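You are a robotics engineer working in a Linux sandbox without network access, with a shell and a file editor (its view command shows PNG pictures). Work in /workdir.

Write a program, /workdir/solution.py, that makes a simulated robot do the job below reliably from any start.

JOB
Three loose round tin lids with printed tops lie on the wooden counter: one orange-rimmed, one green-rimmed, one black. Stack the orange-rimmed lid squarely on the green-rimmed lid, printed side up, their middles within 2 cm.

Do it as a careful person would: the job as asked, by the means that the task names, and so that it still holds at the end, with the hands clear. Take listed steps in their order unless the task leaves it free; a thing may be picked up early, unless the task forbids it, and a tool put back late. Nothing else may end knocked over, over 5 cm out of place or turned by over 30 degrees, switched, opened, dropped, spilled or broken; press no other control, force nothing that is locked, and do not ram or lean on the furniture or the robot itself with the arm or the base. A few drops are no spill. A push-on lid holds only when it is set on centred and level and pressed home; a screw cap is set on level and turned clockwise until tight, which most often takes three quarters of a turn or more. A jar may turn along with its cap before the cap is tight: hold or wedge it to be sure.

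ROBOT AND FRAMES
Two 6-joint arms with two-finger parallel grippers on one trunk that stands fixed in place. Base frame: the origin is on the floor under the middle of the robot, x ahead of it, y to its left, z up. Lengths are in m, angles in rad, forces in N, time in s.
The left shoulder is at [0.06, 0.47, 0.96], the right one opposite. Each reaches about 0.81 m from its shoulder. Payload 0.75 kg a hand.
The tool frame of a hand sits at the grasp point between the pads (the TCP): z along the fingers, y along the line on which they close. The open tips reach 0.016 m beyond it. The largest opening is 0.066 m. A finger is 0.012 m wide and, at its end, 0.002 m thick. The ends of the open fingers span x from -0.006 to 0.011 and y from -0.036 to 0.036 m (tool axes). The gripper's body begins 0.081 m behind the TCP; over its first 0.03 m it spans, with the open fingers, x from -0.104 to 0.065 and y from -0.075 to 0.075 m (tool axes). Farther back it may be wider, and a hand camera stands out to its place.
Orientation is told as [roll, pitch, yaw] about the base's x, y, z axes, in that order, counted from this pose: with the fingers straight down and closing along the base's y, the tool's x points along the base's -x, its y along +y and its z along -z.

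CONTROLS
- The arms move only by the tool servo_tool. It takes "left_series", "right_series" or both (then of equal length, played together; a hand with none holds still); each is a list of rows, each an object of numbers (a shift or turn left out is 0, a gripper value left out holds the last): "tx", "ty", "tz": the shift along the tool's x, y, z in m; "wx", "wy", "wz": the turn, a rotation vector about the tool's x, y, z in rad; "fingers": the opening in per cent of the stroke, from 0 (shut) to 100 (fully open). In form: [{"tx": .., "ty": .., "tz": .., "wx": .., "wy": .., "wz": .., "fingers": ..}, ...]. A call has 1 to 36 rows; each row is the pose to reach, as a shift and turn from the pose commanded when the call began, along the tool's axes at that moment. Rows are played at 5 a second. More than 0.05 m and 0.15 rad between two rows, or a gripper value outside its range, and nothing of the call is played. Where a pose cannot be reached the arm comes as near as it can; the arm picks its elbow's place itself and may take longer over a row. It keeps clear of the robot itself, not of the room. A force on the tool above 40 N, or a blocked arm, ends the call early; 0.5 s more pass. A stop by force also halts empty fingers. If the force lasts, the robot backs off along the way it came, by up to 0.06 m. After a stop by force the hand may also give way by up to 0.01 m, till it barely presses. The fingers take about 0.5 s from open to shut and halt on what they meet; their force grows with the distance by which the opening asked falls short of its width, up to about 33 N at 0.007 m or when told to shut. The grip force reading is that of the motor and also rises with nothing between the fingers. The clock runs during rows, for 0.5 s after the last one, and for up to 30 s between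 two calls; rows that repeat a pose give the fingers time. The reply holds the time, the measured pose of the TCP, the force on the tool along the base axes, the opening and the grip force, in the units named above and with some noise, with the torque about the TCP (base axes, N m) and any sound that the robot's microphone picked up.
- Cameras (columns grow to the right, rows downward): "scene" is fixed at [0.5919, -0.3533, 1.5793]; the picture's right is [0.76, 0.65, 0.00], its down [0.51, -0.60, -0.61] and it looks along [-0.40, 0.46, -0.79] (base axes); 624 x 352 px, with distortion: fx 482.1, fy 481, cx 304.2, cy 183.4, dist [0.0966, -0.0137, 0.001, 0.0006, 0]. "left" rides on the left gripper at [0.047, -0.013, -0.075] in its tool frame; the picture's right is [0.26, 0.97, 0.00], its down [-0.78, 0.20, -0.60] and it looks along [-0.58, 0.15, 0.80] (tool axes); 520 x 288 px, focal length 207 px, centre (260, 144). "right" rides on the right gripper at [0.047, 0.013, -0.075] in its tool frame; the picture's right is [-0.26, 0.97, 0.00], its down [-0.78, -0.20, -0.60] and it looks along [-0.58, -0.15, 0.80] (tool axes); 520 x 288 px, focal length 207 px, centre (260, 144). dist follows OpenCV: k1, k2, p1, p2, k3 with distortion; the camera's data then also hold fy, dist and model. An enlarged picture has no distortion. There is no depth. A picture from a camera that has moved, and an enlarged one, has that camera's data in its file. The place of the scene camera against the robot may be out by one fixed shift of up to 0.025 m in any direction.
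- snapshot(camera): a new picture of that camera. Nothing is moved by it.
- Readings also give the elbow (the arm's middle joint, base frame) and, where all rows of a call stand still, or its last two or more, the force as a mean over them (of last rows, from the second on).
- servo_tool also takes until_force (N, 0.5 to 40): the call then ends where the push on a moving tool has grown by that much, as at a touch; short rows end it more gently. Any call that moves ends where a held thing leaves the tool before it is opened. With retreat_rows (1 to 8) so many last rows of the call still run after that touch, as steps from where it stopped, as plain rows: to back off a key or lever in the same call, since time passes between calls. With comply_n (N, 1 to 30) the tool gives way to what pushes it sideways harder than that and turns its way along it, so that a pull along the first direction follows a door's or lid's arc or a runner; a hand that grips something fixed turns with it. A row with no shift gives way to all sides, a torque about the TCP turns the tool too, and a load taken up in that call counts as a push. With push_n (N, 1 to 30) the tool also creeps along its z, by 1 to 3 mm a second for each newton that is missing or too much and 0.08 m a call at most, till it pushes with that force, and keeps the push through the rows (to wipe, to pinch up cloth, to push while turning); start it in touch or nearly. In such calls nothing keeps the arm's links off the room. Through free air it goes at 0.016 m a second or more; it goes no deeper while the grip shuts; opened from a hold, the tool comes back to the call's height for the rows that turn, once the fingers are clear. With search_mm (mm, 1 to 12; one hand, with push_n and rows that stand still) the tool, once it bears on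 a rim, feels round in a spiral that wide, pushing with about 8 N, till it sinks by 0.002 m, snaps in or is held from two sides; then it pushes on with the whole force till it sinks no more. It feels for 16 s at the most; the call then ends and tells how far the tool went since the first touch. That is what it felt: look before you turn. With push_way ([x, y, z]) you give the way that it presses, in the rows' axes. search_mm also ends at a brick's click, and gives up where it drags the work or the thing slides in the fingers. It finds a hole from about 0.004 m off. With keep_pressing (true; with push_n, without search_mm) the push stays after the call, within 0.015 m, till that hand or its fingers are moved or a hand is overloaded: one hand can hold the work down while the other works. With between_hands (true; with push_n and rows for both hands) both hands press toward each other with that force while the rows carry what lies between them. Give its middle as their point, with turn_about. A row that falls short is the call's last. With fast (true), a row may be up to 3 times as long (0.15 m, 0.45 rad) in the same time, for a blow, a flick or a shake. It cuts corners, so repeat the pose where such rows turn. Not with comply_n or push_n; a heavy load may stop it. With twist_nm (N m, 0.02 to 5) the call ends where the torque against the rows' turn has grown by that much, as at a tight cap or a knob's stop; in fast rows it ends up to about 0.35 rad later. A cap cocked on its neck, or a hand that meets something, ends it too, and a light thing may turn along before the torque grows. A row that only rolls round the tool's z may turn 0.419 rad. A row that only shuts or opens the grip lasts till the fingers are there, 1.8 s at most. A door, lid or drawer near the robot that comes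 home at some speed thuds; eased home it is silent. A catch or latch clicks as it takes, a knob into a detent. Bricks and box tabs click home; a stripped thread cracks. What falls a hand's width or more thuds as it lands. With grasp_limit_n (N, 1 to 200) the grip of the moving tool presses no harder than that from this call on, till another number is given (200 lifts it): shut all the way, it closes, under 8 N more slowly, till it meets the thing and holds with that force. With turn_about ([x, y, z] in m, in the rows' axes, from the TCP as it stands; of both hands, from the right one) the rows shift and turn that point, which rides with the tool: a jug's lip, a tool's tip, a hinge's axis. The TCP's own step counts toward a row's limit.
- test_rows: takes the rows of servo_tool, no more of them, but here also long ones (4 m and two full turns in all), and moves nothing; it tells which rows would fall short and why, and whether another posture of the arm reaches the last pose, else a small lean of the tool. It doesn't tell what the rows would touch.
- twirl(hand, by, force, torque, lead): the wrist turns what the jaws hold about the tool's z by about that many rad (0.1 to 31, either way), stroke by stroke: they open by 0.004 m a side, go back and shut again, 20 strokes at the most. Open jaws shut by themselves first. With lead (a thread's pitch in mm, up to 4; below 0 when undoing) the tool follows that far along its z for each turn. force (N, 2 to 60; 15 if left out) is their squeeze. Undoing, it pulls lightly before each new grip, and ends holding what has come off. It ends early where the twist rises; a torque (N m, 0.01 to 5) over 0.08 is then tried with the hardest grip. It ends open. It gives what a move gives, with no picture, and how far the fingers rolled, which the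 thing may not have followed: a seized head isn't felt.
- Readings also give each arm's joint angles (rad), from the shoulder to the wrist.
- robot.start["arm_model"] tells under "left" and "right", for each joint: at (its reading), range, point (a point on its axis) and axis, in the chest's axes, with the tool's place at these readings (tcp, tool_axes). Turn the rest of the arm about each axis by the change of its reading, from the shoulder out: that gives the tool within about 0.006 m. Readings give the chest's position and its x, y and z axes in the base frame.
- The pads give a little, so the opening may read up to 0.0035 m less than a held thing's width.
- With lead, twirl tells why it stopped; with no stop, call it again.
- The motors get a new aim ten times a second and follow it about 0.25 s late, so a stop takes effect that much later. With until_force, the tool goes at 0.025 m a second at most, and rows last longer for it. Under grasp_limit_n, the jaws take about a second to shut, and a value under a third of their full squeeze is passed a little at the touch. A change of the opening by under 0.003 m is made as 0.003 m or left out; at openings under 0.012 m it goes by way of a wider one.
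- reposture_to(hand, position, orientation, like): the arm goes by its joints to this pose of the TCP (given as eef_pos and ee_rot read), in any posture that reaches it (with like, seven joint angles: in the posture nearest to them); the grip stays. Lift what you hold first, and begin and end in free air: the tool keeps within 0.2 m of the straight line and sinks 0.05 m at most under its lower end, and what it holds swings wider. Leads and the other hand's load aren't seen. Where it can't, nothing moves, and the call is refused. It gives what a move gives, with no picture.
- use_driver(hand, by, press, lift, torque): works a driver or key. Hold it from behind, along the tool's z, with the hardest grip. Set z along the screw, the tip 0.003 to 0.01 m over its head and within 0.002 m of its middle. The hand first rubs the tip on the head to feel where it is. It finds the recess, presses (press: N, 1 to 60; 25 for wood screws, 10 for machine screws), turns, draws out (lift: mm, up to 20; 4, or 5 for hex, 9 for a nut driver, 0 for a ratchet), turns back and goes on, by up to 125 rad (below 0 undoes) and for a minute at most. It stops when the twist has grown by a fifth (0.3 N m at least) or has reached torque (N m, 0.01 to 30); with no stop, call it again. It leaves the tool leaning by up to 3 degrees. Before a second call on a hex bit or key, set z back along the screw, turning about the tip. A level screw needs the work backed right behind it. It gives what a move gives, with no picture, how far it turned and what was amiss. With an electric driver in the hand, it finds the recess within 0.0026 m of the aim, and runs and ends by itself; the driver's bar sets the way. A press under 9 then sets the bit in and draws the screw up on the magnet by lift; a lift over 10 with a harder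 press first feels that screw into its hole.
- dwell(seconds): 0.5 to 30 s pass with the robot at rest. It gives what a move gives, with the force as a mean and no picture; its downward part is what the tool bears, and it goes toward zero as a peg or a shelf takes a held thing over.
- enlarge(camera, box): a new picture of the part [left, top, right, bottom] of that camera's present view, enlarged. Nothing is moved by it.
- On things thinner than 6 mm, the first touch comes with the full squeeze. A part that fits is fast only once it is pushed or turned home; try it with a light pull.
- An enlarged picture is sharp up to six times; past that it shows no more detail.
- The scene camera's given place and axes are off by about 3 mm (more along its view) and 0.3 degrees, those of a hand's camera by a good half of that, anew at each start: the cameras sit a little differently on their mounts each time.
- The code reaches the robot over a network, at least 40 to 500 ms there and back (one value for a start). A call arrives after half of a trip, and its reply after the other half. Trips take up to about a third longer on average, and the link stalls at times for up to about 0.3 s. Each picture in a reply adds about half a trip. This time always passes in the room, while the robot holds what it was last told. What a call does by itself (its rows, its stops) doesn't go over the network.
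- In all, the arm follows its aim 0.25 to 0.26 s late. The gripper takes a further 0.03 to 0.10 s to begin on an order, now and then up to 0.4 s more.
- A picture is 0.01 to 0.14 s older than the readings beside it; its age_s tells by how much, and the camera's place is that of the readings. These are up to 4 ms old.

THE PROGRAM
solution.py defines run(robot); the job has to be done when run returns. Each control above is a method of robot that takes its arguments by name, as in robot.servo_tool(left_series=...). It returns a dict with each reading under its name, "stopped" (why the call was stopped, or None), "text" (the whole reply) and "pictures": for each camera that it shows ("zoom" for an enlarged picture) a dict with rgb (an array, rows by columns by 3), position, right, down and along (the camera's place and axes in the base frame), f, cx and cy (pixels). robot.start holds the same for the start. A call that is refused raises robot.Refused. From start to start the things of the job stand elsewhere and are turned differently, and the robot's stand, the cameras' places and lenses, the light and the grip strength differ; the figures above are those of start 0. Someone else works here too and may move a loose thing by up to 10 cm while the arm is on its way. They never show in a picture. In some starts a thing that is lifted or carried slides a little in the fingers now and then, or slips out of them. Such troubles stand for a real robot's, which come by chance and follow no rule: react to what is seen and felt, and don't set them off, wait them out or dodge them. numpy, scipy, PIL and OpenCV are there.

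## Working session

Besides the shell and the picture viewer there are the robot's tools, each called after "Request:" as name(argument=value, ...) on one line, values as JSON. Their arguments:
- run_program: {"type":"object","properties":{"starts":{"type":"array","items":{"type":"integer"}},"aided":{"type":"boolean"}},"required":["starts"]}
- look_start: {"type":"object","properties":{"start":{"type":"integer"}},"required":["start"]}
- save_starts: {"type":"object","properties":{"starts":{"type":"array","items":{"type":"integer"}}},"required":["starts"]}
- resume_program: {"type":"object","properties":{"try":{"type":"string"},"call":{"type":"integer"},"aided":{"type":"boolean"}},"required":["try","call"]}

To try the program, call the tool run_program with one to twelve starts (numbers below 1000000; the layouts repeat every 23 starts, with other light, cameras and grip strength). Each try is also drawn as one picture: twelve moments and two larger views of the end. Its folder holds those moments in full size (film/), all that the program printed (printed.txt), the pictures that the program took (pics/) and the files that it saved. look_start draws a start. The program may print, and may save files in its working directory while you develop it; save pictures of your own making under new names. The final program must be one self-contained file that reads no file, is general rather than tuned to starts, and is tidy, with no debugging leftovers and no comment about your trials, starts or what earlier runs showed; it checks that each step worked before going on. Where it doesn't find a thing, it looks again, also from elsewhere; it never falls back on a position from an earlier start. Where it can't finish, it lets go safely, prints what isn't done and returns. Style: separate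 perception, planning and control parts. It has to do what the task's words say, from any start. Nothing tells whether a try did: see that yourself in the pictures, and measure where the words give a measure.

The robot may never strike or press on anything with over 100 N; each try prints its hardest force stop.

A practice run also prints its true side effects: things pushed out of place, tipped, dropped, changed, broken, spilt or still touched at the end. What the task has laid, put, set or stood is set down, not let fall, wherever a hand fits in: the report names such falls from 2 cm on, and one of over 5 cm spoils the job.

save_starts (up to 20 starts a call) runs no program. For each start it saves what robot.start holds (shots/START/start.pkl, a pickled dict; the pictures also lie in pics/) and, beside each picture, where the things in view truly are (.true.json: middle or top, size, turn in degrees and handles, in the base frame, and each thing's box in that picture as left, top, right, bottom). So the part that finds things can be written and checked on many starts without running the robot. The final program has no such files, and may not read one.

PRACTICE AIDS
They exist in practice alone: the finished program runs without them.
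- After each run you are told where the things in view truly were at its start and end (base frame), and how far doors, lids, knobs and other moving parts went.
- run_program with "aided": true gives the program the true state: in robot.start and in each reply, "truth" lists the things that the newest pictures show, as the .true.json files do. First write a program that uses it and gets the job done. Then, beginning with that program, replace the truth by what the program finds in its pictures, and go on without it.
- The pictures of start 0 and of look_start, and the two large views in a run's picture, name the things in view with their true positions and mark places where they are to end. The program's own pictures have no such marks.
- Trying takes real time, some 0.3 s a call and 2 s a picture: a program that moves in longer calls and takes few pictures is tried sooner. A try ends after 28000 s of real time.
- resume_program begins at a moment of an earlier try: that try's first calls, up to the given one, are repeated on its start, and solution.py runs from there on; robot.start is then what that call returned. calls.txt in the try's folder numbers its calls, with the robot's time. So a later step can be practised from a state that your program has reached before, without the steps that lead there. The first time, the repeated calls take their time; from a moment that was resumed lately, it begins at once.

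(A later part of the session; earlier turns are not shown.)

```bash
cd /workdir && awk 'NR>=815' dev/main.py; wc -l dev/main.py; cat dev/stress.py
```

```text
                arm.move(pose, TRAVEL_SPEED, tolerance=0.03)
                yield self.cameras[side]
            arm.park()

    def find_lost_lids(self):
        viewpoints = self.viewpoints()
        while self.lost:
            camera = next(viewpoints, None)
            if not camera:
                raise Setback(f"found no {' and no '.join(sorted(self.lost))} lid")
            self.lost = self.look_for(self.lost, camera)

    def hover(self, colour, swivel=0.0):
        """Bring the working hand to where it has a good view of that lid, the other one out of its way."""
        lid = self.lids[colour]
        for arm in self.arms.values():
            if arm is not self.arm and np.linalg.norm(lid.top - arm.reading.position) < 0.45:
                arm.park()
        self.arm.move(hover_pose(self.arm.chain, lid, swivel), TRAVEL_SPEED, tolerance=0.015)

    def survey(self):
        """Measure both lids with the working hand's camera, from as many sides as it takes."""
        unseen = {"orange", "green"}
        for colour, swivel in (("green", 0.0), ("orange", 0.0), ("green", 0.7), ("orange", -0.7)):
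            self.hover(colour, swivel)
            self.camera.calibrate()
            unseen = self.look_for(unseen, self.camera)
            if not unseen:
                self.note("survey", self.lids["orange"].bottom - self.lids["green"].top)
                return
        self.lost = unseen
        self.camera.forget_level()
        raise Setback(f"lost sight of the {' and the '.join(sorted(unseen))} lid")

    # Choosing

    def plan(self, side, **options):
        return plan_grip(self.arms[side].chain, self.lids["orange"], self.lids["green"],
                         self.failed_headings[side], **options)

    def choose_arm(self):
        """Choose the working hand; tells whether it is another one than before."""
        plans, before = {side: self.plan(side) for side in self.arms}, self.side
        if before:
            plans[before].cost -= CHANGE_OF_ARMS
        self.side = min(plans, key=plans.get)
        return self.side != before

    def choose_grip(self):
        self.hover("orange")
        if self.look_for({"orange"}, self.camera):
            self.lost.add("orange")
            raise Setback("lost sight of the orange lid")
        plan = self.plan(self.side, clutter=clutter_around(self.camera.whole(), self.lids["orange"]))
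        if plan.overreach:
            raise Setback(f"the {self.side} arm does not reach both lids")
        self.grip = plan.grip

    # Picking up

    def pick_up(self):
        arm = self.arm
        arm.move(self.grip.pose(self.lids["orange"], LOOK_STANDOFF), TRAVEL_SPEED, tolerance=0.015)
        self.low = True
        for standoff, allowed in APPROACH:
            self.approach(standoff, np.array(allowed))
        self.held = self.lids["orange"].carried_by(arm.tool.inverse())
        arm.shut()
        self.check_width()
        rise = self.lids["green"].top[2] + CARRY_GAP - self.lids["orange"].bottom[2]
        arm.move(arm.tool.shifted(rise * UP), CARRY_SPEED)
        self.look_at_held()

    def approach(self, standoff, allowed):
        """Steer the open fingers to a station on the way to the orange lid, by sight."""
        arm, grip, lid = self.arm, self.grip, self.lids["orange"]
        goal = grip.pose(lid, standoff)
        for _ in range(5):
            arm.move(goal, CARRY_SPEED if standoff[1] > 0.03 else FINE_SPEED, tries=1)
            seen = measure_lid(self.camera.close_up([lid]), "orange", lid, tilt_sd=0.1, height_sd=0.02)
            if not seen or np.linalg.norm(seen.top - lid.top) > 0.02 + standoff[1] / 2:
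                raise Setback("the orange lid is not seen where it was")
            lid = self.lids["orange"] = self.camera.level_by(seen)
            axes = grip.axes(lid)
            miss = (grip.pose(lid, standoff).place(TIP) - arm.tool.place(TIP)) @ axes
            self.note("approach", standoff, miss)
            if (np.abs(miss) < allowed).all():
                return
            goal = arm.tool.shifted(axes @ np.where(np.abs(miss) > allowed / 2, miss, 0))
        self.failed_headings[self.side].append(grip.heading)
        raise Setback("the fingers did not get beside the orange lid")

    def check_width(self):
        if not 2 * LID_RADIUS - 0.012 < self.arm.opening < 2 * LID_RADIUS + 0.003:
            self.held = None
            raise Setback("the orange lid is not in the fingers")

    def look_at_held(self):
        """Measure the held lid anew; gives it, and the view of what lies under it."""
        self.check_width()
        expected = self.held.carried_by(self.arm.tool)
        view = self.camera.close_up([expected, self.lids["green"]], margin=0.015)
        orange = measure_lid(view, "orange", expected, tilt_sd=0.3, height_sd=0.02)
        if not orange:
            raise Setback("the held lid can't be made out")
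        self.held = orange.carried_by(self.arm.tool.inverse())
        if not is_between_fingers(self.held):
            self.held = None
            raise Setback("the orange lid has slipped out")
        view.hide(orange.hull(0.0005))
        return orange, view

    # Setting down

    def carry(self, target, gap, speed=CARRY_SPEED, **options):
        pose = setting_pose(self.arm.chain, self.grip, self.held, target, gap)
        if not pose:
            raise Setback("this grip does not reach the green lid")
        self.arm.move(pose, speed, **options)

    def carry_back(self):
        """Bring the held lid over the place where it lay, and give that place."""
        origin = Lid(self.lids["orange"].bottom, UP)
        self.carry(origin, self.lids["green"].top[2] + CARRY_GAP - origin.top[2])
        return origin

    def find_green_again(self):
        """Look around from under the hand, here and back where the held lid was taken."""
        for go in (lambda: self.carry(self.lids["green"], CARRY_GAP), self.carry_back):
            go()
            green = self.camera.search("green", self.lids["green"], behind=self.look_at_held()[0])
            if green:
                return green
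        raise Setback("the green lid is no longer where it was")

    def set_on_green(self):
        station = 0
        for _ in range(16):
            gap, allowed, speed = DESCENT[station]
            self.carry(self.lids["green"], gap, speed, tries=1)
            orange, view = self.look_at_held()
            green = measure_lid(view, "green", replace(self.lids["green"], normal=UP),
                                tilt_sd=0.02, height_sd=0.004)
            self.lids["green"] = green or self.find_green_again()
            miss = orange.bottom - self.lids["green"].top - gap * UP
            self.note("set", gap, miss, self.held.bottom, self.held.normal)
            if not green or np.linalg.norm(miss[:2]) > 0.015:
                station = 0
            elif np.linalg.norm(miss[:2]) < allowed and abs(miss[2]) < 0.007:
                station += 1
                if station == len(DESCENT):
                    return self.set_down(green)
        raise Setback("the held lid did not get over the green one")

    def set_down(self, support):
        self.carry(support, -0.0015, FINE_SPEED, tolerance=0.003, tries=2)
        self.note("down", self.held.carried_by(self.arm.tool).bottom - support.top)
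        if self.held.carried_by(self.arm.tool).bottom[2] > support.top[2] + 0.012:
            raise Setback("something keeps the held lid from going down")
        self.lids["orange"], self.held = lid_on(support), None

    def let_go(self):
        """Put back what the hand still holds, open it and take it clear of the lids."""
        if not self.low:
            return
        arm = self.arm
        with suppress(Setback):
            if self.held:
                self.look_at_held()
        with suppress(Setback):
            if self.held:
                self.set_down(self.carry_back())
        self.held = None
        arm.open()
        back = -unit(arm.tool.rotation[:, 2] * [1, 1, 0])
        arm.move(arm.tool.shifted(0.008 * back + 0.02 * UP), FINE_SPEED)
        arm.move(arm.tool.shifted(0.06 * back + 0.075 * UP), CARRY_SPEED, tolerance=0.015)
        self.low = False


def run(robot):
    Job(robot).run()
996 dev/main.py

# ---- stress scenarios (development only) ----
import zlib as _z
_SWAP = [False]; _TRAY = [-1.0]
def _c(colour): return {"orange": "green", "green": "orange"}[colour] if _SWAP[0] else colour
_m2, _lc = measure_lid, lid_candidates
def measure_lid(view, colour, *a, **k):
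    c, was = _c(colour), _SWAP[0]; _SWAP[0] = False
    try: return _m2(view, c, *a, **k)
    finally: _SWAP[0] = was
def lid_candidates(view, colour, *a, **k): return _lc(view, _c(colour), *a, **k)
def _swap(job):
    _SWAP[0] = not _SWAP[0]
    job.lids = {"orange": job.lids["green"], "green": job.lids["orange"]}
def _relocate(job, colour, place, on_top=False):
    """place(lids) -> xy"""
    n = len(_OUT)
    if colour == "green": _swap(job)
    try:
        job.let_go(); job.find_lost_lids(); job.survey()
        if job.choose_arm(): job.survey()
        xy = place(job.lids["orange"].top, job.lids["green"].top)
        other = job.lids["green"]
        target = Lid(np.r_[xy, other.top[2] - (0 if on_top else LID_HEIGHT)], UP)
        job.lids["green"] = target; job.choose_grip(); job.lids["green"] = other
        job.pick_up()
        job.carry(Lid(np.r_[xy, other.top[2]], UP), CARRY_GAP)
        job.carry(target, 0.008, FINE_SPEED, tolerance=0.002)
        job.set_down(target); job.let_go()
    finally:
        if colour == "green": _swap(job)
        _OUT[n:] = ['   setup' + l for l in _OUT[n:]]
def _free(rs, around, lo, hi, avoid, home):
    for _ in range(500):
        xy = around[:2] + rs.uniform(lo, hi) * level_direction(rs.uniform(0, 6.283))[:2]
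        rel = xy - home[0][:2]
        # the counter, in the layout's own axes
        ang = np.arctan2(*(home[0] - home[1])[1::-1]) - np.arctan2(0.08, 0.07)
        u, v = turn(-ang * UP)[:2, :2] @ rel
        if all(np.linalg.norm(xy - a[:2]) > 0.062 for a in avoid + [home[2]]) and -0.085 < u < 0.12 and -0.17 < v < 0.005 and xy[1] > _TRAY[0] + 0.15 + 0.03 + rs.uniform(0.008, 0.02):
            return xy
    raise Setback("no place")
def _stress(robot, kinds):
    rs = np.random.RandomState(_z.crc32(robot.start["pictures"]["scene"]["rgb"].tobytes()))
    job = Job(robot); res = []
    job.find_lost_lids(); job.choose_arm(); job.survey()
    o, g = job.lids["orange"].top, job.lids["green"].top
    for th in robot.start['truth'] + robot.snapshot(camera=job.side).get('truth', []):
        if th['name'] == 'customer tray' and abs(th['yaw']) < 1: _TRAY[0] = th['centre'][1] + g[1] - _TRUE[0][1][0][1]
    _say('TRAY', _TRAY)
    ang = np.arctan2(*(o - g)[1::-1]) - np.arctan2(0.08, 0.07)
    home = [o, g, o + turn(ang * UP) @ [0.08, -0.12, 0]]
    def apart():
        if np.linalg.norm((job.lids["orange"].top - job.lids["green"].top)[:2]) < 0.07:
            _relocate(job, "orange", lambda o, g: _free(rs, g, 0.08, 0.12, [g], home))
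    def once(name, hook):
        orig = getattr(job, name)
        def f(*a, **k):
            if hook(*a, **k) is not False: delattr(job, name)
            return orig(*a, **k)
        setattr(job, name, f)
    for kind in kinds:
        info = ""
        try:
            if kind in ("half", "near", "off"):
                d = {"half": rs.uniform(0.028, 0.056), "near": rs.uniform(0.061, 0.068), "off": rs.uniform(0.008, 0.026)}[kind]
                def place(o, g):
                    return _free(rs, g, d, d, [], home)
                _relocate(job, "orange", place, on_top=kind != "near"); info = f"d {d:.3f}"
            elif kind in ("move_o", "move_g"):
                apart(); job.survey(); colour = {"o": "orange", "g": "green"}[kind[-1]]; old = job.lids[colour]
                _relocate(job, colour, lambda o, g: _free(rs, o, 0.02, 0.1, [g], home))
                def stale(*a, **k): job.lids[colour] = old
                once("pick_up", stale); info = f"stale {_mm(old.top)} now {_mm(job.lids[colour].top)}"
            elif kind == "drop":
                apart(); share = rs.uniform(0, 1.0); info = f"share {share:.2f}"
                def drop(*a, **k):
                    mid = Lid(job.lids["green"].top + (1 - share) * (job.lids["orange"].top - job.lids["green"].top) * [1, 1, 0], UP)
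                    job.carry(mid, CARRY_GAP); job.arm.open(); job.arm.shut()
                once("set_on_green", drop)
            elif kind == "far":
                apart()
                def place(o, g):
                    sh = job.arm.chain.shoulder; h = job.arm.chain.heading_to(home[0]) + rs.uniform(-0.03, 0.03) - 0.05 * (job.side == "left")
                    return (sh + rs.uniform(0.70, 0.745) * level_direction(h))[:2]
                _relocate(job, "orange", place)
            elif kind == "blind":
                apart(); job.lids = {}; job.lost = {"orange", "green"}; job.scene.search = lambda *a, **k: None
                for c in job.cameras.values(): c.levelled = False; c.arm.tilt_error = np.eye(3)
        except Setback as e:
            _say("SETUP FAILED", kind, e); job.let_go(); continue
        _say("=== SCENARIO", kind, info, "TRUE", _TRUE[0] and _TRUE[0][:2]); n = len(_OUT); start = _TRUE[0]
        job.failed_headings = {s: [] for s in job.arms}
        job.run()
        job.scene.__dict__.pop("search", None); job.scene.whole()
        end = _TRUE[0]
        _say("=== RESULT", kind, info, "from", _mm(np.subtract(start[0][0], start[1][0])), "tilt", start[0][2], "to", _mm(np.subtract(end[0][0], end[1][0])), "green moved", _mm(np.subtract(end[1][0], start[1][0]))[:2], "|", [l.replace('Setback: ','')[6:40] for l in _OUT[n:] if l.startswith("PRINT")])
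_print = lambda *a: None
```

```bash
cd /workdir && grep -nE "=== |PRINT|STOPPED|TEXT" runs/010_start120/trace.txt | cut -c1-250; echo; grep -nE "=== |PRINT|STOPPED|TEXT" runs/010_start116/trace.txt | cut -c1-250
```

```text
82:=== SCENARIO half d 0.034 TRUE [([0.462, -0.094, 0.91], -14.0, 12), ([0.457, -0.058, 0.904], 1.0, 0)]
147:PRINT Done: the orange lid lies squarely on the green one.
148:=== RESULT half d 0.034 from [  5. -36.   6.] tilt 12 to [ 1. -1.  9.] green moved [-1. -1.] | ['Done: the orange lid lies squarely']
192:=== SCENARIO drop share 0.11 TRUE [([0.536, 0.001, 0.904], -69.0, 0), ([0.456, -0.06, 0.904], 0.0, 0)]
226:PRINT Setback: the orange lid is not in the fingers.
291:PRINT Done: the orange lid lies squarely on the green one.
292:=== RESULT drop share 0.11 from [80. 61.  0.] tilt 0 to [-1. -1.  9.] green moved [1. 0.] | ['the orange lid is not in the finge', 'Done: the orange lid lies squarely']
397:=== SCENARIO move_g stale [455.9 -59.4 907.5] now [459.9 -28.7 909. ] TRUE [([0.537, -0.031, 0.904], -72.0, 0), ([0.459, -0.027, 0.904], 2.0, 0)]
456:PRINT Done: the orange lid lies squarely on the green one.
457:=== RESULT move_g stale [455.9 -59.4 907.5] now [459.9 -28.7 909. ] from [78. -4.  0.] tilt 0 to [ 2. -1.  9.] green moved [0. 0.] | ['Done: the orange lid lies squarely']
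506:=== SCENARIO off d 0.021 TRUE [([0.48, -0.028, 0.911], -67.0, 15), ([0.459, -0.028, 0.904], 3.0, 0)]
541:PRINT Setback: the fingers did not get beside the orange lid.
606:PRINT Done: the orange lid lies squarely on the green one.
607:=== RESULT off d 0.021 from [21.  0.  7.] tilt 15 to [ 0. -2.  9.] green moved [-1.  0.] | ['the fingers did not get beside the', 'Done: the orange lid lies squarely']
683:   setup   TEXT 't: 656.3\nleft_eef_pos: [0.2745, 0.4032, 1.1472]\nleft_ee_rot: [0.03, -0.021, -0.009]\nleft_force: [-0.2, -0.3, 0.1]\nleft_moment: [-0.02, 0.0, 0.01]\nleft_width: 0.0659\nleft_grip_force: 0.0\nleft_joint angles: [0.333, -0.408, 0
684:   setupSTOPPED stopped in row 15 (right hand): the held thing left the tool; the commanded pose is now the measured one
766:=== SCENARIO move_o stale [542.   66.  907.9] now [614.7  16.1 907.3] TRUE [([0.616, 0.016, 0.904], -15.0, 0), ([0.457, -0.03, 0.904], 2.0, 0)]
781:PRINT Setback: the orange lid is not seen where it was.
822:PRINT Setback: the fingers did not get beside the orange lid.
894:PRINT Done: the orange lid lies squarely on the green one.
895:=== RESULT move_o stale [542.   66.  907.9] now [614.7  16.1 907.3] from [159.  46.   0.] tilt 0 to [3. 2. 9.] green moved [0. 0.] | ['the orange lid is not seen where i', 'the fingers did not get beside the', 'Done: the orange lid lies squarely'
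946:=== SCENARIO near d 0.063 TRUE [([0.52, -0.016, 0.904], -24.0, 0), ([0.456, -0.031, 0.904], 2.0, 0)]
999:PRINT Done: the orange lid lies squarely on the green one.
1000:=== RESULT near d 0.063 from [64. 15.  0.] tilt 0 to [ 0. -2.  9.] green moved [0. 0.] | ['Done: the orange lid lies squarely']
1049:=== SCENARIO blind  TRUE [([0.534, 0.016, 0.904], -10.0, 0), ([0.456, -0.032, 0.904], 2.0, 0)]
1124:PRINT Done: the orange lid lies squarely on the green one.
1125:=== RESULT blind  from [78. 48.  0.] tilt 0 to [1. 0. 9.] green moved [0. 0.] | ['Done: the orange lid lies squarely']

63:=== SCENARIO half d 0.041 TRUE [([0.451, -0.087, 0.91], -12.0, 11), ([0.449, -0.047, 0.904], 1.0, 0)]
123:PRINT Done: the orange lid lies squarely on the green one.
124:=== RESULT half d 0.041 from [  2. -40.   6.] tilt 11 to [0. 1. 9.] green moved [0. 0.] | ['Done: the orange lid lies squarely']
170:=== SCENARIO drop share 0.19 TRUE [([0.459, -0.138, 0.904], -45.0, 0), ([0.449, -0.047, 0.904], 1.0, 0)]
208:PRINT Setback: the orange lid is not in the fingers.
262:PRINT Done: the orange lid lies squarely on the green one.
263:=== RESULT drop share 0.19 from [ 10. -91.   0.] tilt 0 to [0. 0. 9.] green moved [0. 1.] | ['the orange lid is not in the finge', 'Done: the orange lid lies squarely']
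371:=== SCENARIO move_g stale [452.6 -47.  906.5] now [474.1 -87.8 906.4] TRUE [([0.533, 0.009, 0.904], -36.0, 0), ([0.475, -0.088, 0.904], -4.0, 0)]
433:PRINT Done: the orange lid lies squarely on the green one.
434:=== RESULT move_g stale [452.6 -47.  906.5] now [474.1 -87.8 906.4] from [58. 97.  0.] tilt 0 to [ 0. -1.  9.] green moved [1. 0.] | ['Done: the orange lid lies squarely']
481:=== SCENARIO off d 0.021 TRUE [([0.484, -0.11, 0.911], -38.0, 14), ([0.475, -0.088, 0.904], -3.0, 0)]
536:PRINT Done: the orange lid lies squarely on the green one.
537:=== RESULT off d 0.021 from [  9. -22.   7.] tilt 14 to [0. 0. 9.] green moved [-1.  0.] | ['Done: the orange lid lies squarely']
629:=== SCENARIO far  TRUE [([0.543, 0.057, 0.904], -91.0, 0), ([0.473, -0.089, 0.904], -3.0, 0)]
681:PRINT Done: the orange lid lies squarely on the green one.
682:=== RESULT far  from [ 70. 146.   0.] tilt 0 to [1. 1. 9.] green moved [1. 0.] | ['Done: the orange lid lies squarely']
781:=== SCENARIO move_o stale [519.7  22.9 909.1] now [488.4   3.8 906.7] TRUE [([0.487, 0.003, 0.904], -91.0, 0), ([0.474, -0.089, 0.904], -3.0, 0)]
837:PRINT Done: the orange lid lies squarely on the green one.
838:=== RESULT move_o stale [519.7  22.9 909.1] now [488.4   3.8 906.7] from [13. 92.  0.] tilt 0 to [0. 0. 9.] green moved [0. 0.] | ['Done: the orange lid lies squarely']
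883:=== SCENARIO near d 0.063 TRUE [([0.44, -0.038, 0.904], -90.0, 0), ([0.475, -0.096, 0.904], -3.0, 0)]
938:PRINT Done: the orange lid lies squarely on the green one.
939:=== RESULT near d 0.063 from [-35.  58.   0.] tilt 0 to [1. 3. 9.] green moved [ 0. -1.] | ['Done: the orange lid lies squarely']
988:=== SCENARIO blind  TRUE [([0.444, 0.011, 0.904], -133.0, 0), ([0.475, -0.097, 0.904], -3.0, 0)]
1053:PRINT Done: the orange lid lies squarely on the green one.
1054:=== RESULT blind  from [-31. 108.   0.] tilt 0 to [0. 0. 9.] green moved [0. 0.] | ['Done: the orange lid lies squarely']
```

```bash
cd /workdir && sed -n 655,690p runs/010_start120/trace.txt | cut -c1-230; echo ......; sed -n 795,823p runs/010_start120/trace.txt | cut -c1-230; echo .....; sed -n 520,542p runs/010_start120/trace.txt | cut -c1-230
```

```text
   setup   measure 152 green top [456.1 -29.7 907.4] d [-2.1 -2.9  0.6] tilt [0.2 0. ] sup 0.97
   setup  NOTE survey [ 83.1 -18.6  -9. ]
   setup  PLAN L 0 42 stretch 0.949 over 0.000 cost 1.02 clutter 0
   setup  PLAN R 15 30 stretch 0.917 over 0.000 cost 1.01 clutter 0
   setup   glide r by [ 75.2 -14.6  -1.2] miss [-3.6 -0.6  0.5] deg [-0.1  0.2  0.2] F [-13.6, -11.9, -5.7]
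   setup   measure 153 orange top [538.4 -49.1 908.1] d [-0.7 -0.9  0.8] tilt [ 0.2 -0. ] sup 0.93
   setup  PLAN R 15 48 stretch 0.818 over 0.000 cost 1.33 clutter 116
   setup   glide r by [ 16.3 -19.4  -0.5] miss [ 4.  -0.8 -1.5] deg [ 0.1  0.2 -0.1] F [13.0, 9.3, 0.4]
   setup   glide r by [ 26.5  46.6 -53.5] miss [-1.8 -1.2  2.1] deg [-0.1 -0.1  0.1] F [-12.1, -10.3, 0.4]
   setup   measure 154 orange top [540.  -50.9 908.4] d [ 1.3 -1.7  0.1] tilt [-0.1  0.4] sup 0.96
   setup  NOTE approach [25. 45.] [ 1.5 -2.6 -1.9]
   setup   glide r by [ 10.7  11.6 -26.9] miss [ 1.1  0.4 -1.5] deg [ 0.1 -0.3  0.1] F [-9.6, -7.3, 2.8]
   setup   measure 155 orange top [540.2 -50.9 908.6] d [ 0.3 -0.4  0.1] tilt [0. 0.] sup 0.96
   setup  NOTE approach [11. 20.] [-1.1  0.2  1.7]
   setup   glide r by [ 2.6  4.2 -9.3] miss [-0.5 -0.9  1. ] deg [ 0.2  0.2 -0.3] F [-11.3, -7.9, 2.8]
   setup   measure 156 orange top [540.3 -50.7 908.6] d [ 0.   0.2 -0. ] tilt [-0.2  0.1] sup 0.97
   setup  NOTE approach [5. 9.] [ 1.2  0.1 -1. ]
   setup   glide r by [  3.3   5.3 -10. ] miss [ 0.6  1.6 -0.3] deg [-0.2  0.  -0. ] F [-13.2, -9.9, 3.4]
   setup   measure 157 orange top [540.3 -50.6 908.8] d [0.1 0.  0.2] tilt [ 0.1 -0. ] sup 0.97
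   setup  NOTE approach [0. 0.] [-1.6 -0.4  0.4]
   setup   TRUE t 647.9 [([0.547, -0.039, 0.905], -11.0, 0), ([0.457, -0.03, 0.904], 2.0, 0), ([0.61, -0.1, 0.904], 0.0, 0)]
   setup   width r 0.0539 18.3 t 647.9
   setup   TRUE t 649.8 [([0.545, -0.041, 0.929], -11.0, 0), ([0.457, -0.03, 0.904], 2.0, 0), ([0.61, -0.1, 0.904], 0.0, 0)]
   setup   glide r by [ 0.   0.  29.6] miss [-1.3 -0.8 -5.9] deg [-0.6  0.7  0.3] F [-2.9, -0.2, -7.1]
   setup   TRUE t 651.2 [([0.547, -0.039, 0.935], -12.0, 3), ([0.457, -0.03, 0.904], 2.0, 0), ([0.61, -0.1, 0.904], 0.0, 0)]
   setup   glide r by [1.3 0.8 5.9] miss [0.9 0.3 0.8] deg [ 0.3 -0.  -0. ] F [7.9, 5.4, -4.6]
   setup   measure 158 orange top [548.1 -40.1 939.6] d [ 5.9  9.7 -0.5] tilt [1.  2.1] sup 0.71
   setup   TRUE t 656.3 [([0.544, 0.065, 0.904], -25.0, 0), ([0.457, -0.03, 0.904], 2.0, 0), ([0.61, -0.1, 0.904], 0.0, 0)]
   setup   TEXT 't: 656.3\nleft_eef_pos: [0.2745, 0.4032, 1.1472]\nleft_ee_rot: [0.03, -0.021, -0.009]\nleft_force: [-0.2, -0.3, 0.1]\nleft_moment: [-0.02, 0.0, 0.01]\nleft_width: 0.0659\nleft_grip_force: 0.0\nleft_joint angles: [
   setupSTOPPED stopped in row 15 (right hand): the held thing left the tool; the commanded pose is now the measured one
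   setup   width r 0.0127 0.2 t 656.3
SETUP FAILED far the right arm was stopped (stopped in row 15 (right hand): the held thing left the tool; the commanded pose is now the measured one)
   width r 0.0659 0.0 t 658.0
   glide r by [-5.4 -5.9 20. ] miss [ 0.3  0.9 -8.1] deg [-0.5  0.2 -0.1] F [19.1, 20.5, -2.3]
   glide r by [-0.3 -0.9  8.1] miss [-1.7 -0.8 -1.7] deg [-0.5  0.6  0.5] F [7.9, 9.5, -5.0]
   glide r by [-40.7 -44.1  75. ] miss [ 1.  -0.1  5.6] deg [ 0.5 -0.6 -0.1] F [14.4, 16.5, 2.1]
......
   glide l by [ 45.6 -38.  -66.5] miss [-2.  -2.2 27.2] deg [-2.  -1.5  0.1] F [-20.4, 17.5, -4.3]
   measure 183 orange top [615.7  14.7 907.6] d [ 0.6 -0.9 -1.1] tilt [-0.1 -0.1] sup 0.99
  NOTE approach [25. 45.] [  0.5   2.7 -28.5]
   glide l by [  0.    0.  -28.5] miss [  1.2  -0.9 -13. ] deg [ 0.5  0.6 -0.1] F [4.9, -4.3, 7.0]
   measure 184 orange top [615.4  15.  908.4] d [-0.2  0.4  0.8] tilt [0.2 0. ] sup 0.97
  NOTE approach [25. 45.] [-1.1  2.9 14. ]
   glide l by [ 0.  0. 14.] miss [ -2.3   2.6 -13.4] deg [1.2 1.2 0. ] F [-3.9, 3.1, -9.2]
   measure 185 orange top [615.4  15.2 908.1] d [-0.2  0.2 -0.4] tilt [0. 0.] sup 0.97
  NOTE approach [25. 45.] [ 2.6  2.3 13.1]
   glide l by [ 0.   0.  13.1] miss [ 0.8 -0.4 -2.9] deg [0.1 0.2 0.1] F [-1.1, 2.2, -8.7]
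   measure 186 orange top [615.7  15.  907.8] d [ 0.3 -0.1 -0.3] tilt [ 0. -0.] sup 0.98
  NOTE approach [25. 45.] [2.1 2.2 2.6]
   glide l by [ 13.7  -8.6 -22.4] miss [ 1.3 -0.2 21.9] deg [-1.1 -1.9 -0.3] F [-13.9, 12.1, -2.3]
   measure 187 orange top [616.1  14.8 908. ] d [ 0.4 -0.2  0.2] tilt [-0.1  0. ] sup 0.99
  NOTE approach [11. 20.] [ -1.4  -0.6 -21.9]
   glide l by [  0.    0.  -21.9] miss [ 2.6  0.1 -6.6] deg [0.2 0.4 0.2] F [1.2, -1.7, 6.0]
   measure 188 orange top [615.9  14.9 908.2] d [-0.1  0.1  0.3] tilt [0.1 0.1] sup 0.97
  NOTE approach [11. 20.] [-3.3 -2.3  6.9]
   glide l by [-4.   0.3  6.9] miss [-0.2  0.9 -6.5] deg [0.3 0.5 0. ] F [22.8, -18.6, -1.9]
   measure 189 orange top [615.8  15.2 908.1] d [-0.2  0.2 -0.1] tilt [ 0.1 -0. ] sup 0.97
  NOTE approach [11. 20.] [ 0.6 -0.5  6.4]
   glide l by [0.  0.  6.4] miss [-1.8  1.9 -7.8] deg [0.7 0.6 0. ] F [0.7, -0.1, -8.4]
   measure 190 orange top [615.8  15.4 908. ] d [-0.1  0.2 -0.1] tilt [-0. -0.] sup 0.93
  NOTE approach [11. 20.] [ 3.3 -0.8  7.8]
   glide l by [ 2.6 -2.1  7.8] miss [ 0.5 -1.5 10.3] deg [-0.6 -0.8  0.2] F [-8.2, 7.9, -6.8]
   measure 191 orange top [616.   15.1 908.1] d [ 0.2 -0.2  0. ] tilt [-0.  -0.1] sup 0.99
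  NOTE approach [11. 20.] [ -1.3   0.  -10.3]
PRINT Setback: the fingers did not get beside the orange lid.
   glide l by [-6.2  5.  20. ] miss [-0.5 -1.9 -3.5] deg [ 0.3  0.2 -0. ] F [22.1, -19.1, -1.1]
.....
   glide r by [  7.8   1.6 -26.2] miss [-1.4  0.3  1.1] deg [-0.3 -0.2  0.1] F [-1.0, -1.0, 2.8]
   measure 117 orange top [481.7 -27.7 916.1] d [-0.1 -0.2  0.4] tilt [14.6  0. ] sup 0.95
  NOTE approach [11. 20.] [ 1.2 -0.8 -0.3]
   glide r by [  4.1   1.2 -12.8] miss [ 0.3  0.2 -2.9] deg [-0.2  0.2 -0.1] F [-17.4, -18.4, -4.4]
   measure 118 orange top [482.1 -28.  915.5] d [ 0.4 -0.3 -0.6] tilt [14.4 -0. ] sup 0.94
  NOTE approach [5. 9.] [-0.6 -0.3  2.2]
   glide r by [ 2.4  0.9 -7.6] miss [1.2 0.3 2. ] deg [ 0.1 -0.1  0.2] F [4.9, 5.5, 6.5]
   measure 119 orange top [481.8 -27.9 915.7] d [-0.4  0.1  0.2] tilt [14.4  0. ] sup 0.97
  NOTE approach [0. 0.] [-1.1  0.1 -2.1]
   glide r by [-0.5 -0.  -2.1] miss [ 0.6 -0.6 -4. ] deg [-0.   0.  -0.3] F [6.9, 7.5, -2.7]
   measure 120 orange top [481.6 -28.2 915.4] d [-0.2 -0.3 -0.3] tilt [14.6  0. ] sup 0.96
  NOTE approach [0. 0.] [-2.7  0.9  3.4]
   glide r by [-1.7 -0.8  3.9] miss [-0.1 -0.7 -2.8] deg [-0.2  0.5  0. ] F [20.6, 22.3, 1.5]
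   measure 121 orange top [481.9 -28.1 915.4] d [0.3 0.1 0.1] tilt [14.5  0.1] sup 0.96
  NOTE approach [0. 0.] [0.1 1.8 2.9]
   glide r by [0.3 1.7 3. ] miss [0.2 0.1 7.3] deg [ 0.4 -0.3 -0. ] F [5.2, 4.9, 5.1]
   measure 122 orange top [481.8 -28.3 915.5] d [-0.1 -0.1  0.1] tilt [14.5 -0. ] sup 0.96
  NOTE approach [0. 0.] [ 1.3 -0.7 -7.1]
   glide r by [-1.8  0.  -6.9] miss [-0.6 -0.  -6.8] deg [-0.2  0.2  0. ] F [22.4, 24.1, 1.2]
   measure 123 orange top [481.6 -28.2 915.4] d [-0.2  0.  -0.2] tilt [14.6  0. ] sup 0.97
  NOTE approach [0. 0.] [ 0.2 -0.3  6.6]
PRINT Setback: the fingers did not get beside the orange lid.
   glide r by [-6.9 -4.1 20. ] miss [-0.6 -0.4 -1.7] deg [-0.4  0.3  0. ] F [7.1, 5.7, -4.4]
```

```bash
cd /workdir && for s in 112 121; do n=$(grep -n "setupSTOPPED" runs/010_start$s/trace.txt | head -1 | cut -d: -f1); sed -n "$((n-16)),$((n+8))p" runs/010_start$s/trace.txt | cut -c1-220; echo ......; done; grep -n "TRAY" runs/010_start116/trace.txt; sed -n 838,884p runs/010_start116/trace.txt | grep -E "TRUE|PLAN|NOTE down" | cut -c1-200
```

```text
   setup  NOTE approach [11. 20.] [-0.6 -0.4  0.2]
   setup   glide r by [  4.    3.7 -10.8] miss [ 0.6 -0.7 -1. ] deg [-0.3  0.1 -0.1] F [-11.0, -9.9, 0.7]
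   setup   measure 33 orange top [449.4 -53.5 919. ] d [ 0.3  0.3 -0.1] tilt [-0.  -0.1] sup 0.92
   setup  NOTE approach [5. 9.] [0.5 0.9 0.9]
   setup   glide r by [ 3.   4.6 -8.1] miss [1.3 0.6 0.5] deg [ 0.4 -0.2 -0.1] F [-6.5, -5.8, 1.9]
   setup   measure 34 orange top [449.6 -53.8 918.9] d [ 0.2 -0.3 -0. ] tilt [-0.   0.1] sup 0.94
   setup  NOTE approach [0. 0.] [-1.6  0.1 -0.5]
   setup   TRUE t 127.2 [([0.451, -0.053, 0.914], -66.0, 0), ([0.45, -0.055, 0.904], 0.0, 0), ([0.6, -0.095, 0.904], 0.0, 0)]
   setup   width r 0.0538 17.8 t 127.2
   setup   TRUE t 129.1 [([0.449, -0.055, 0.925], -66.0, 1), ([0.45, -0.055, 0.904], 0.0, 0), ([0.6, -0.095, 0.904], 0.0, 0)]
   setup   glide r by [ 0.   0.  20.7] miss [-1.  -1.5 -5.2] deg [-0.7  0.5 -0.1] F [3.3, 1.9, -7.7]
   setup   TRUE t 130.3 [([0.45, -0.051, 0.931], -66.0, 1), ([0.45, -0.055, 0.904], 0.0, 0), ([0.6, -0.095, 0.904], 0.0, 0)]
   setup   glide r by [1.  1.5 5.2] miss [-1.   2.2  1. ] deg [ 0.5 -0.   0.5] F [1.7, 3.2, -7.4]
   setup   measure 35 orange top [449.7 -51.2 936.5] d [ 0.2 -0.1 -5. ] tilt [ 0.4 -0.5] sup 0.90
   setup   TRUE t 134.2 [([0.516, -0.023, 0.904], -69.0, 0), ([0.45, -0.055, 0.904], 0.0, 0), ([0.6, -0.095, 0.904], 0.0, 0)]
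   setup   TEXT 't: 134.2\nleft_eef_pos: [0.2761, 0.4032, 1.1438]\nleft_ee_rot: [0.022, 0.005, -0.012]\nleft_force: [1.0, -0.3, 1.0]\nleft_moment: [0.04, 0.24, 0.02]\nleft_width: 0.066\nleft_grip_force: 0.0\nleft_joint a
   setupSTOPPED stopped in row 10 (right hand): the held thing left the tool; the commanded pose is now the measured one
   setup   width r 0.0 0.1 t 134.2
SETUP FAILED drop the right arm was stopped (stopped in row 10 (right hand): the held thing left the tool; the commanded pose is now the measured one)
   width r 0.066 0.0 t 136.2
   glide r by [-5.8 -5.5 20. ] miss [-0.1 -0.3 -9. ] deg [-0.3  0.2 -0.1] F [19.4, 18.3, 1.0]
   glide r by [0.1 0.3 9. ] miss [-0.6  0.1  0.2] deg [-0.2  0.5  0. ] F [-0.8, -1.2, -7.4]
   glide r by [-43.8 -41.   75. ] miss [1.3 0.1 2.2] deg [ 0.7 -0.7 -0.1] F [15.2, 14.9, 3.5]
   setup   glide r by [-82.5 -43.5 -36.2] miss [-1.1 -1.1  2.2] deg [-0.  -0.2 -0.1] F [11.6, 12.0, 3.4]
   setup   measure 36 orange top [513.9 -21.2 910.4] d [64.3 32.6 -8.6] tilt [0.1 0. ] sup 0.73
......
   setup   glide l by [ 41.3 -36.4 -58.4] miss [2.  1.4 5.2] deg [-0.4 -0.5 -0. ] F [-15.6, 14.8, -3.6]
   setup   measure 112 orange top [561.8  39.2 917.5] d [ 0.4  0.6 -0. ] tilt [-0.   0.2] sup 0.99
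   setup  NOTE approach [25. 45.] [-1.  -1.5 -5.3]
   setup   glide l by [  9.   -9.7 -30.3] miss [-0.2 -1.2 -0.5] deg [0.  0.2 0. ] F [-17.2, 15.4, -3.4]
   setup   measure 113 orange top [562.   39.7 917.4] d [0.2 0.3 0. ] tilt [-0.  0.] sup 0.99
   setup  NOTE approach [11. 20.] [-0.6  1.4  0.5]
   setup   glide l by [  4.9  -2.4 -10.5] miss [-1.2 -0.6 -0.5] deg [0.1 0.1 0.1] F [-12.8, 10.4, 1.4]
   setup   measure 114 orange top [561.9  39.7 917.3] d [-0.1  0.  -0.1] tilt [-0.2 -0.1] sup 0.97
   setup  NOTE approach [5. 9.] [0.5 1.2 0.4]
   setup   glide l by [ 4.9 -2.7 -8.6] miss [-0.6 -0.7 -1.3] deg [0.1 0.3 0. ] F [-16.7, 13.3, -0.1]
   setup   measure 115 orange top [561.6  39.6 917.3] d [-0.2 -0.1  0.1] tilt [0.1 0. ] sup 0.97
   setup  NOTE approach [0. 0.] [-0.1  0.7  1.4]
   setup   TRUE t 447.2 [([0.562, 0.038, 0.915], 23.0, 0), ([0.561, 0.037, 0.904], -1.0, 0), ([0.65, -0.063, 0.904], 0.0, 0)]
   setup   width l 0.0542 21.9 t 447.2
   setup   TRUE t 449.4 [([0.557, 0.034, 0.913], 29.0, 0), ([0.561, 0.037, 0.904], -1.0, 0), ([0.65, -0.063, 0.904], 0.0, 0)]
   setup   TEXT 't: 449.4\nleft_eef_pos: [0.5579, 0.0438, 0.9426]\nleft_ee_rot: [-0.033, -0.628, -0.693]\nleft_force: [0.9, -0.9, 0.2]\nleft_moment: [-0.15, -0.05, -0.01]\nleft_width: 0.0\nleft_grip_force: 17.5\nleft_joi
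   setupSTOPPED stopped in row 4 (left hand): the held thing left the tool; the commanded pose is now the measured one
   setup   width l 0.0 17.5 t 449.4
SETUP FAILED off the left arm was stopped (stopped in row 4 (left hand): the held thing left the tool; the commanded pose is now the measured one)
   width l 0.0655 0.2 t 451.2
   glide l by [-6.1  5.2 20. ] miss [ 0.6 -1.3 -7.9] deg [ 0.3  0.3 -0.1] F [18.7, -15.1, -2.4]
   glide l by [-0.6  1.3  7.9] miss [-1.3  1.4 -0.3] deg [0.5 0.2 0.3] F [21.9, -17.6, 0.6]
   glide l by [-45.4  39.2  75. ] miss [ 0.3 -0.9  2.6] deg [-0.4 -0.4 -0.1] F [15.7, -14.7, 1.7]
   setup   glide l by [ -4.6   3.1 -18.6] miss [-1.4  1.6  6.1] deg [-0.7 -0.4  0. ] F [-13.9, 9.9, -4.5]
   setup   measure 116 orange top [557.8  35.2 917.9] d [-3.8 -4.4  0.5] tilt [ 0.2 -0.1] sup 0.97
......
14:TRAY [np.float64(-0.339047624083879)]
   setup  PLAN L 0 42 stretch 0.939 over 0.000 cost 1.02 clutter 0
   setup  PLAN R 0 30 stretch 0.795 over 0.000 cost 0.77 clutter 0
   setup  PLAN R 0 30 stretch 0.795 over 0.000 cost 0.77 clutter 10
   setup   TRUE t 794.5 [([0.474, -0.089, 0.914], -96.0, 0), ([0.474, -0.089, 0.904], -4.0, 0), ([0.6, -0.087, 0.904], 0.0, 0)]
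   setup   TRUE t 796.0 [([0.474, -0.089, 0.928], -96.0, 1), ([0.474, -0.089, 0.904], -4.0, 0), ([0.6, -0.087, 0.904], 0.0, 0)]
   setup   TRUE t 797.4 [([0.475, -0.088, 0.935], -96.0, 0), ([0.474, -0.089, 0.904], -4.0, 0), ([0.6, -0.087, 0.904], 0.0, 0)]
   setup   TRUE t 800.3 [([0.439, -0.039, 0.939], -90.0, 1), ([0.474, -0.089, 0.904], -4.0, 0), ([0.6, -0.087, 0.904], 0.0, 0)]
   setup   TRUE t 803.4 [([0.442, -0.035, 0.914], -90.0, 1), ([0.474, -0.089, 0.904], -4.0, 0), ([0.6, -0.087, 0.904], 0.0, 0)]
   setup   TRUE t 804.7 [([0.442, -0.037, 0.912], -90.0, 1), ([0.474, -0.089, 0.904], -4.0, 0), ([0.6, -0.087, 0.904], 0.0, 0)]
   setup   TRUE t 806.4 [([0.44, -0.038, 0.904], -90.0, 0), ([0.475, -0.091, 0.904], -3.0, 0), ([0.6, -0.087, 0.904], 0.0, 0)]
   setup  NOTE down [-0.6 -0.   1. ]
   setup   TRUE t 808.6 [([0.44, -0.038, 0.904], -90.0, 0), ([0.476, -0.094, 0.904], -3.0, 0), ([0.6, -0.087, 0.904], 0.0, 0)]
   setup   TRUE t 811.4 [([0.44, -0.038, 0.904], -90.0, 0), ([0.475, -0.096, 0.904], -3.0, 0), ([0.6, -0.087, 0.904], 0.0, 0)]
=== SCENARIO near d 0.063 TRUE [([0.44, -0.038, 0.904], -90.0, 0), ([0.475, -0.096, 0.904], -3.0, 0)]
```

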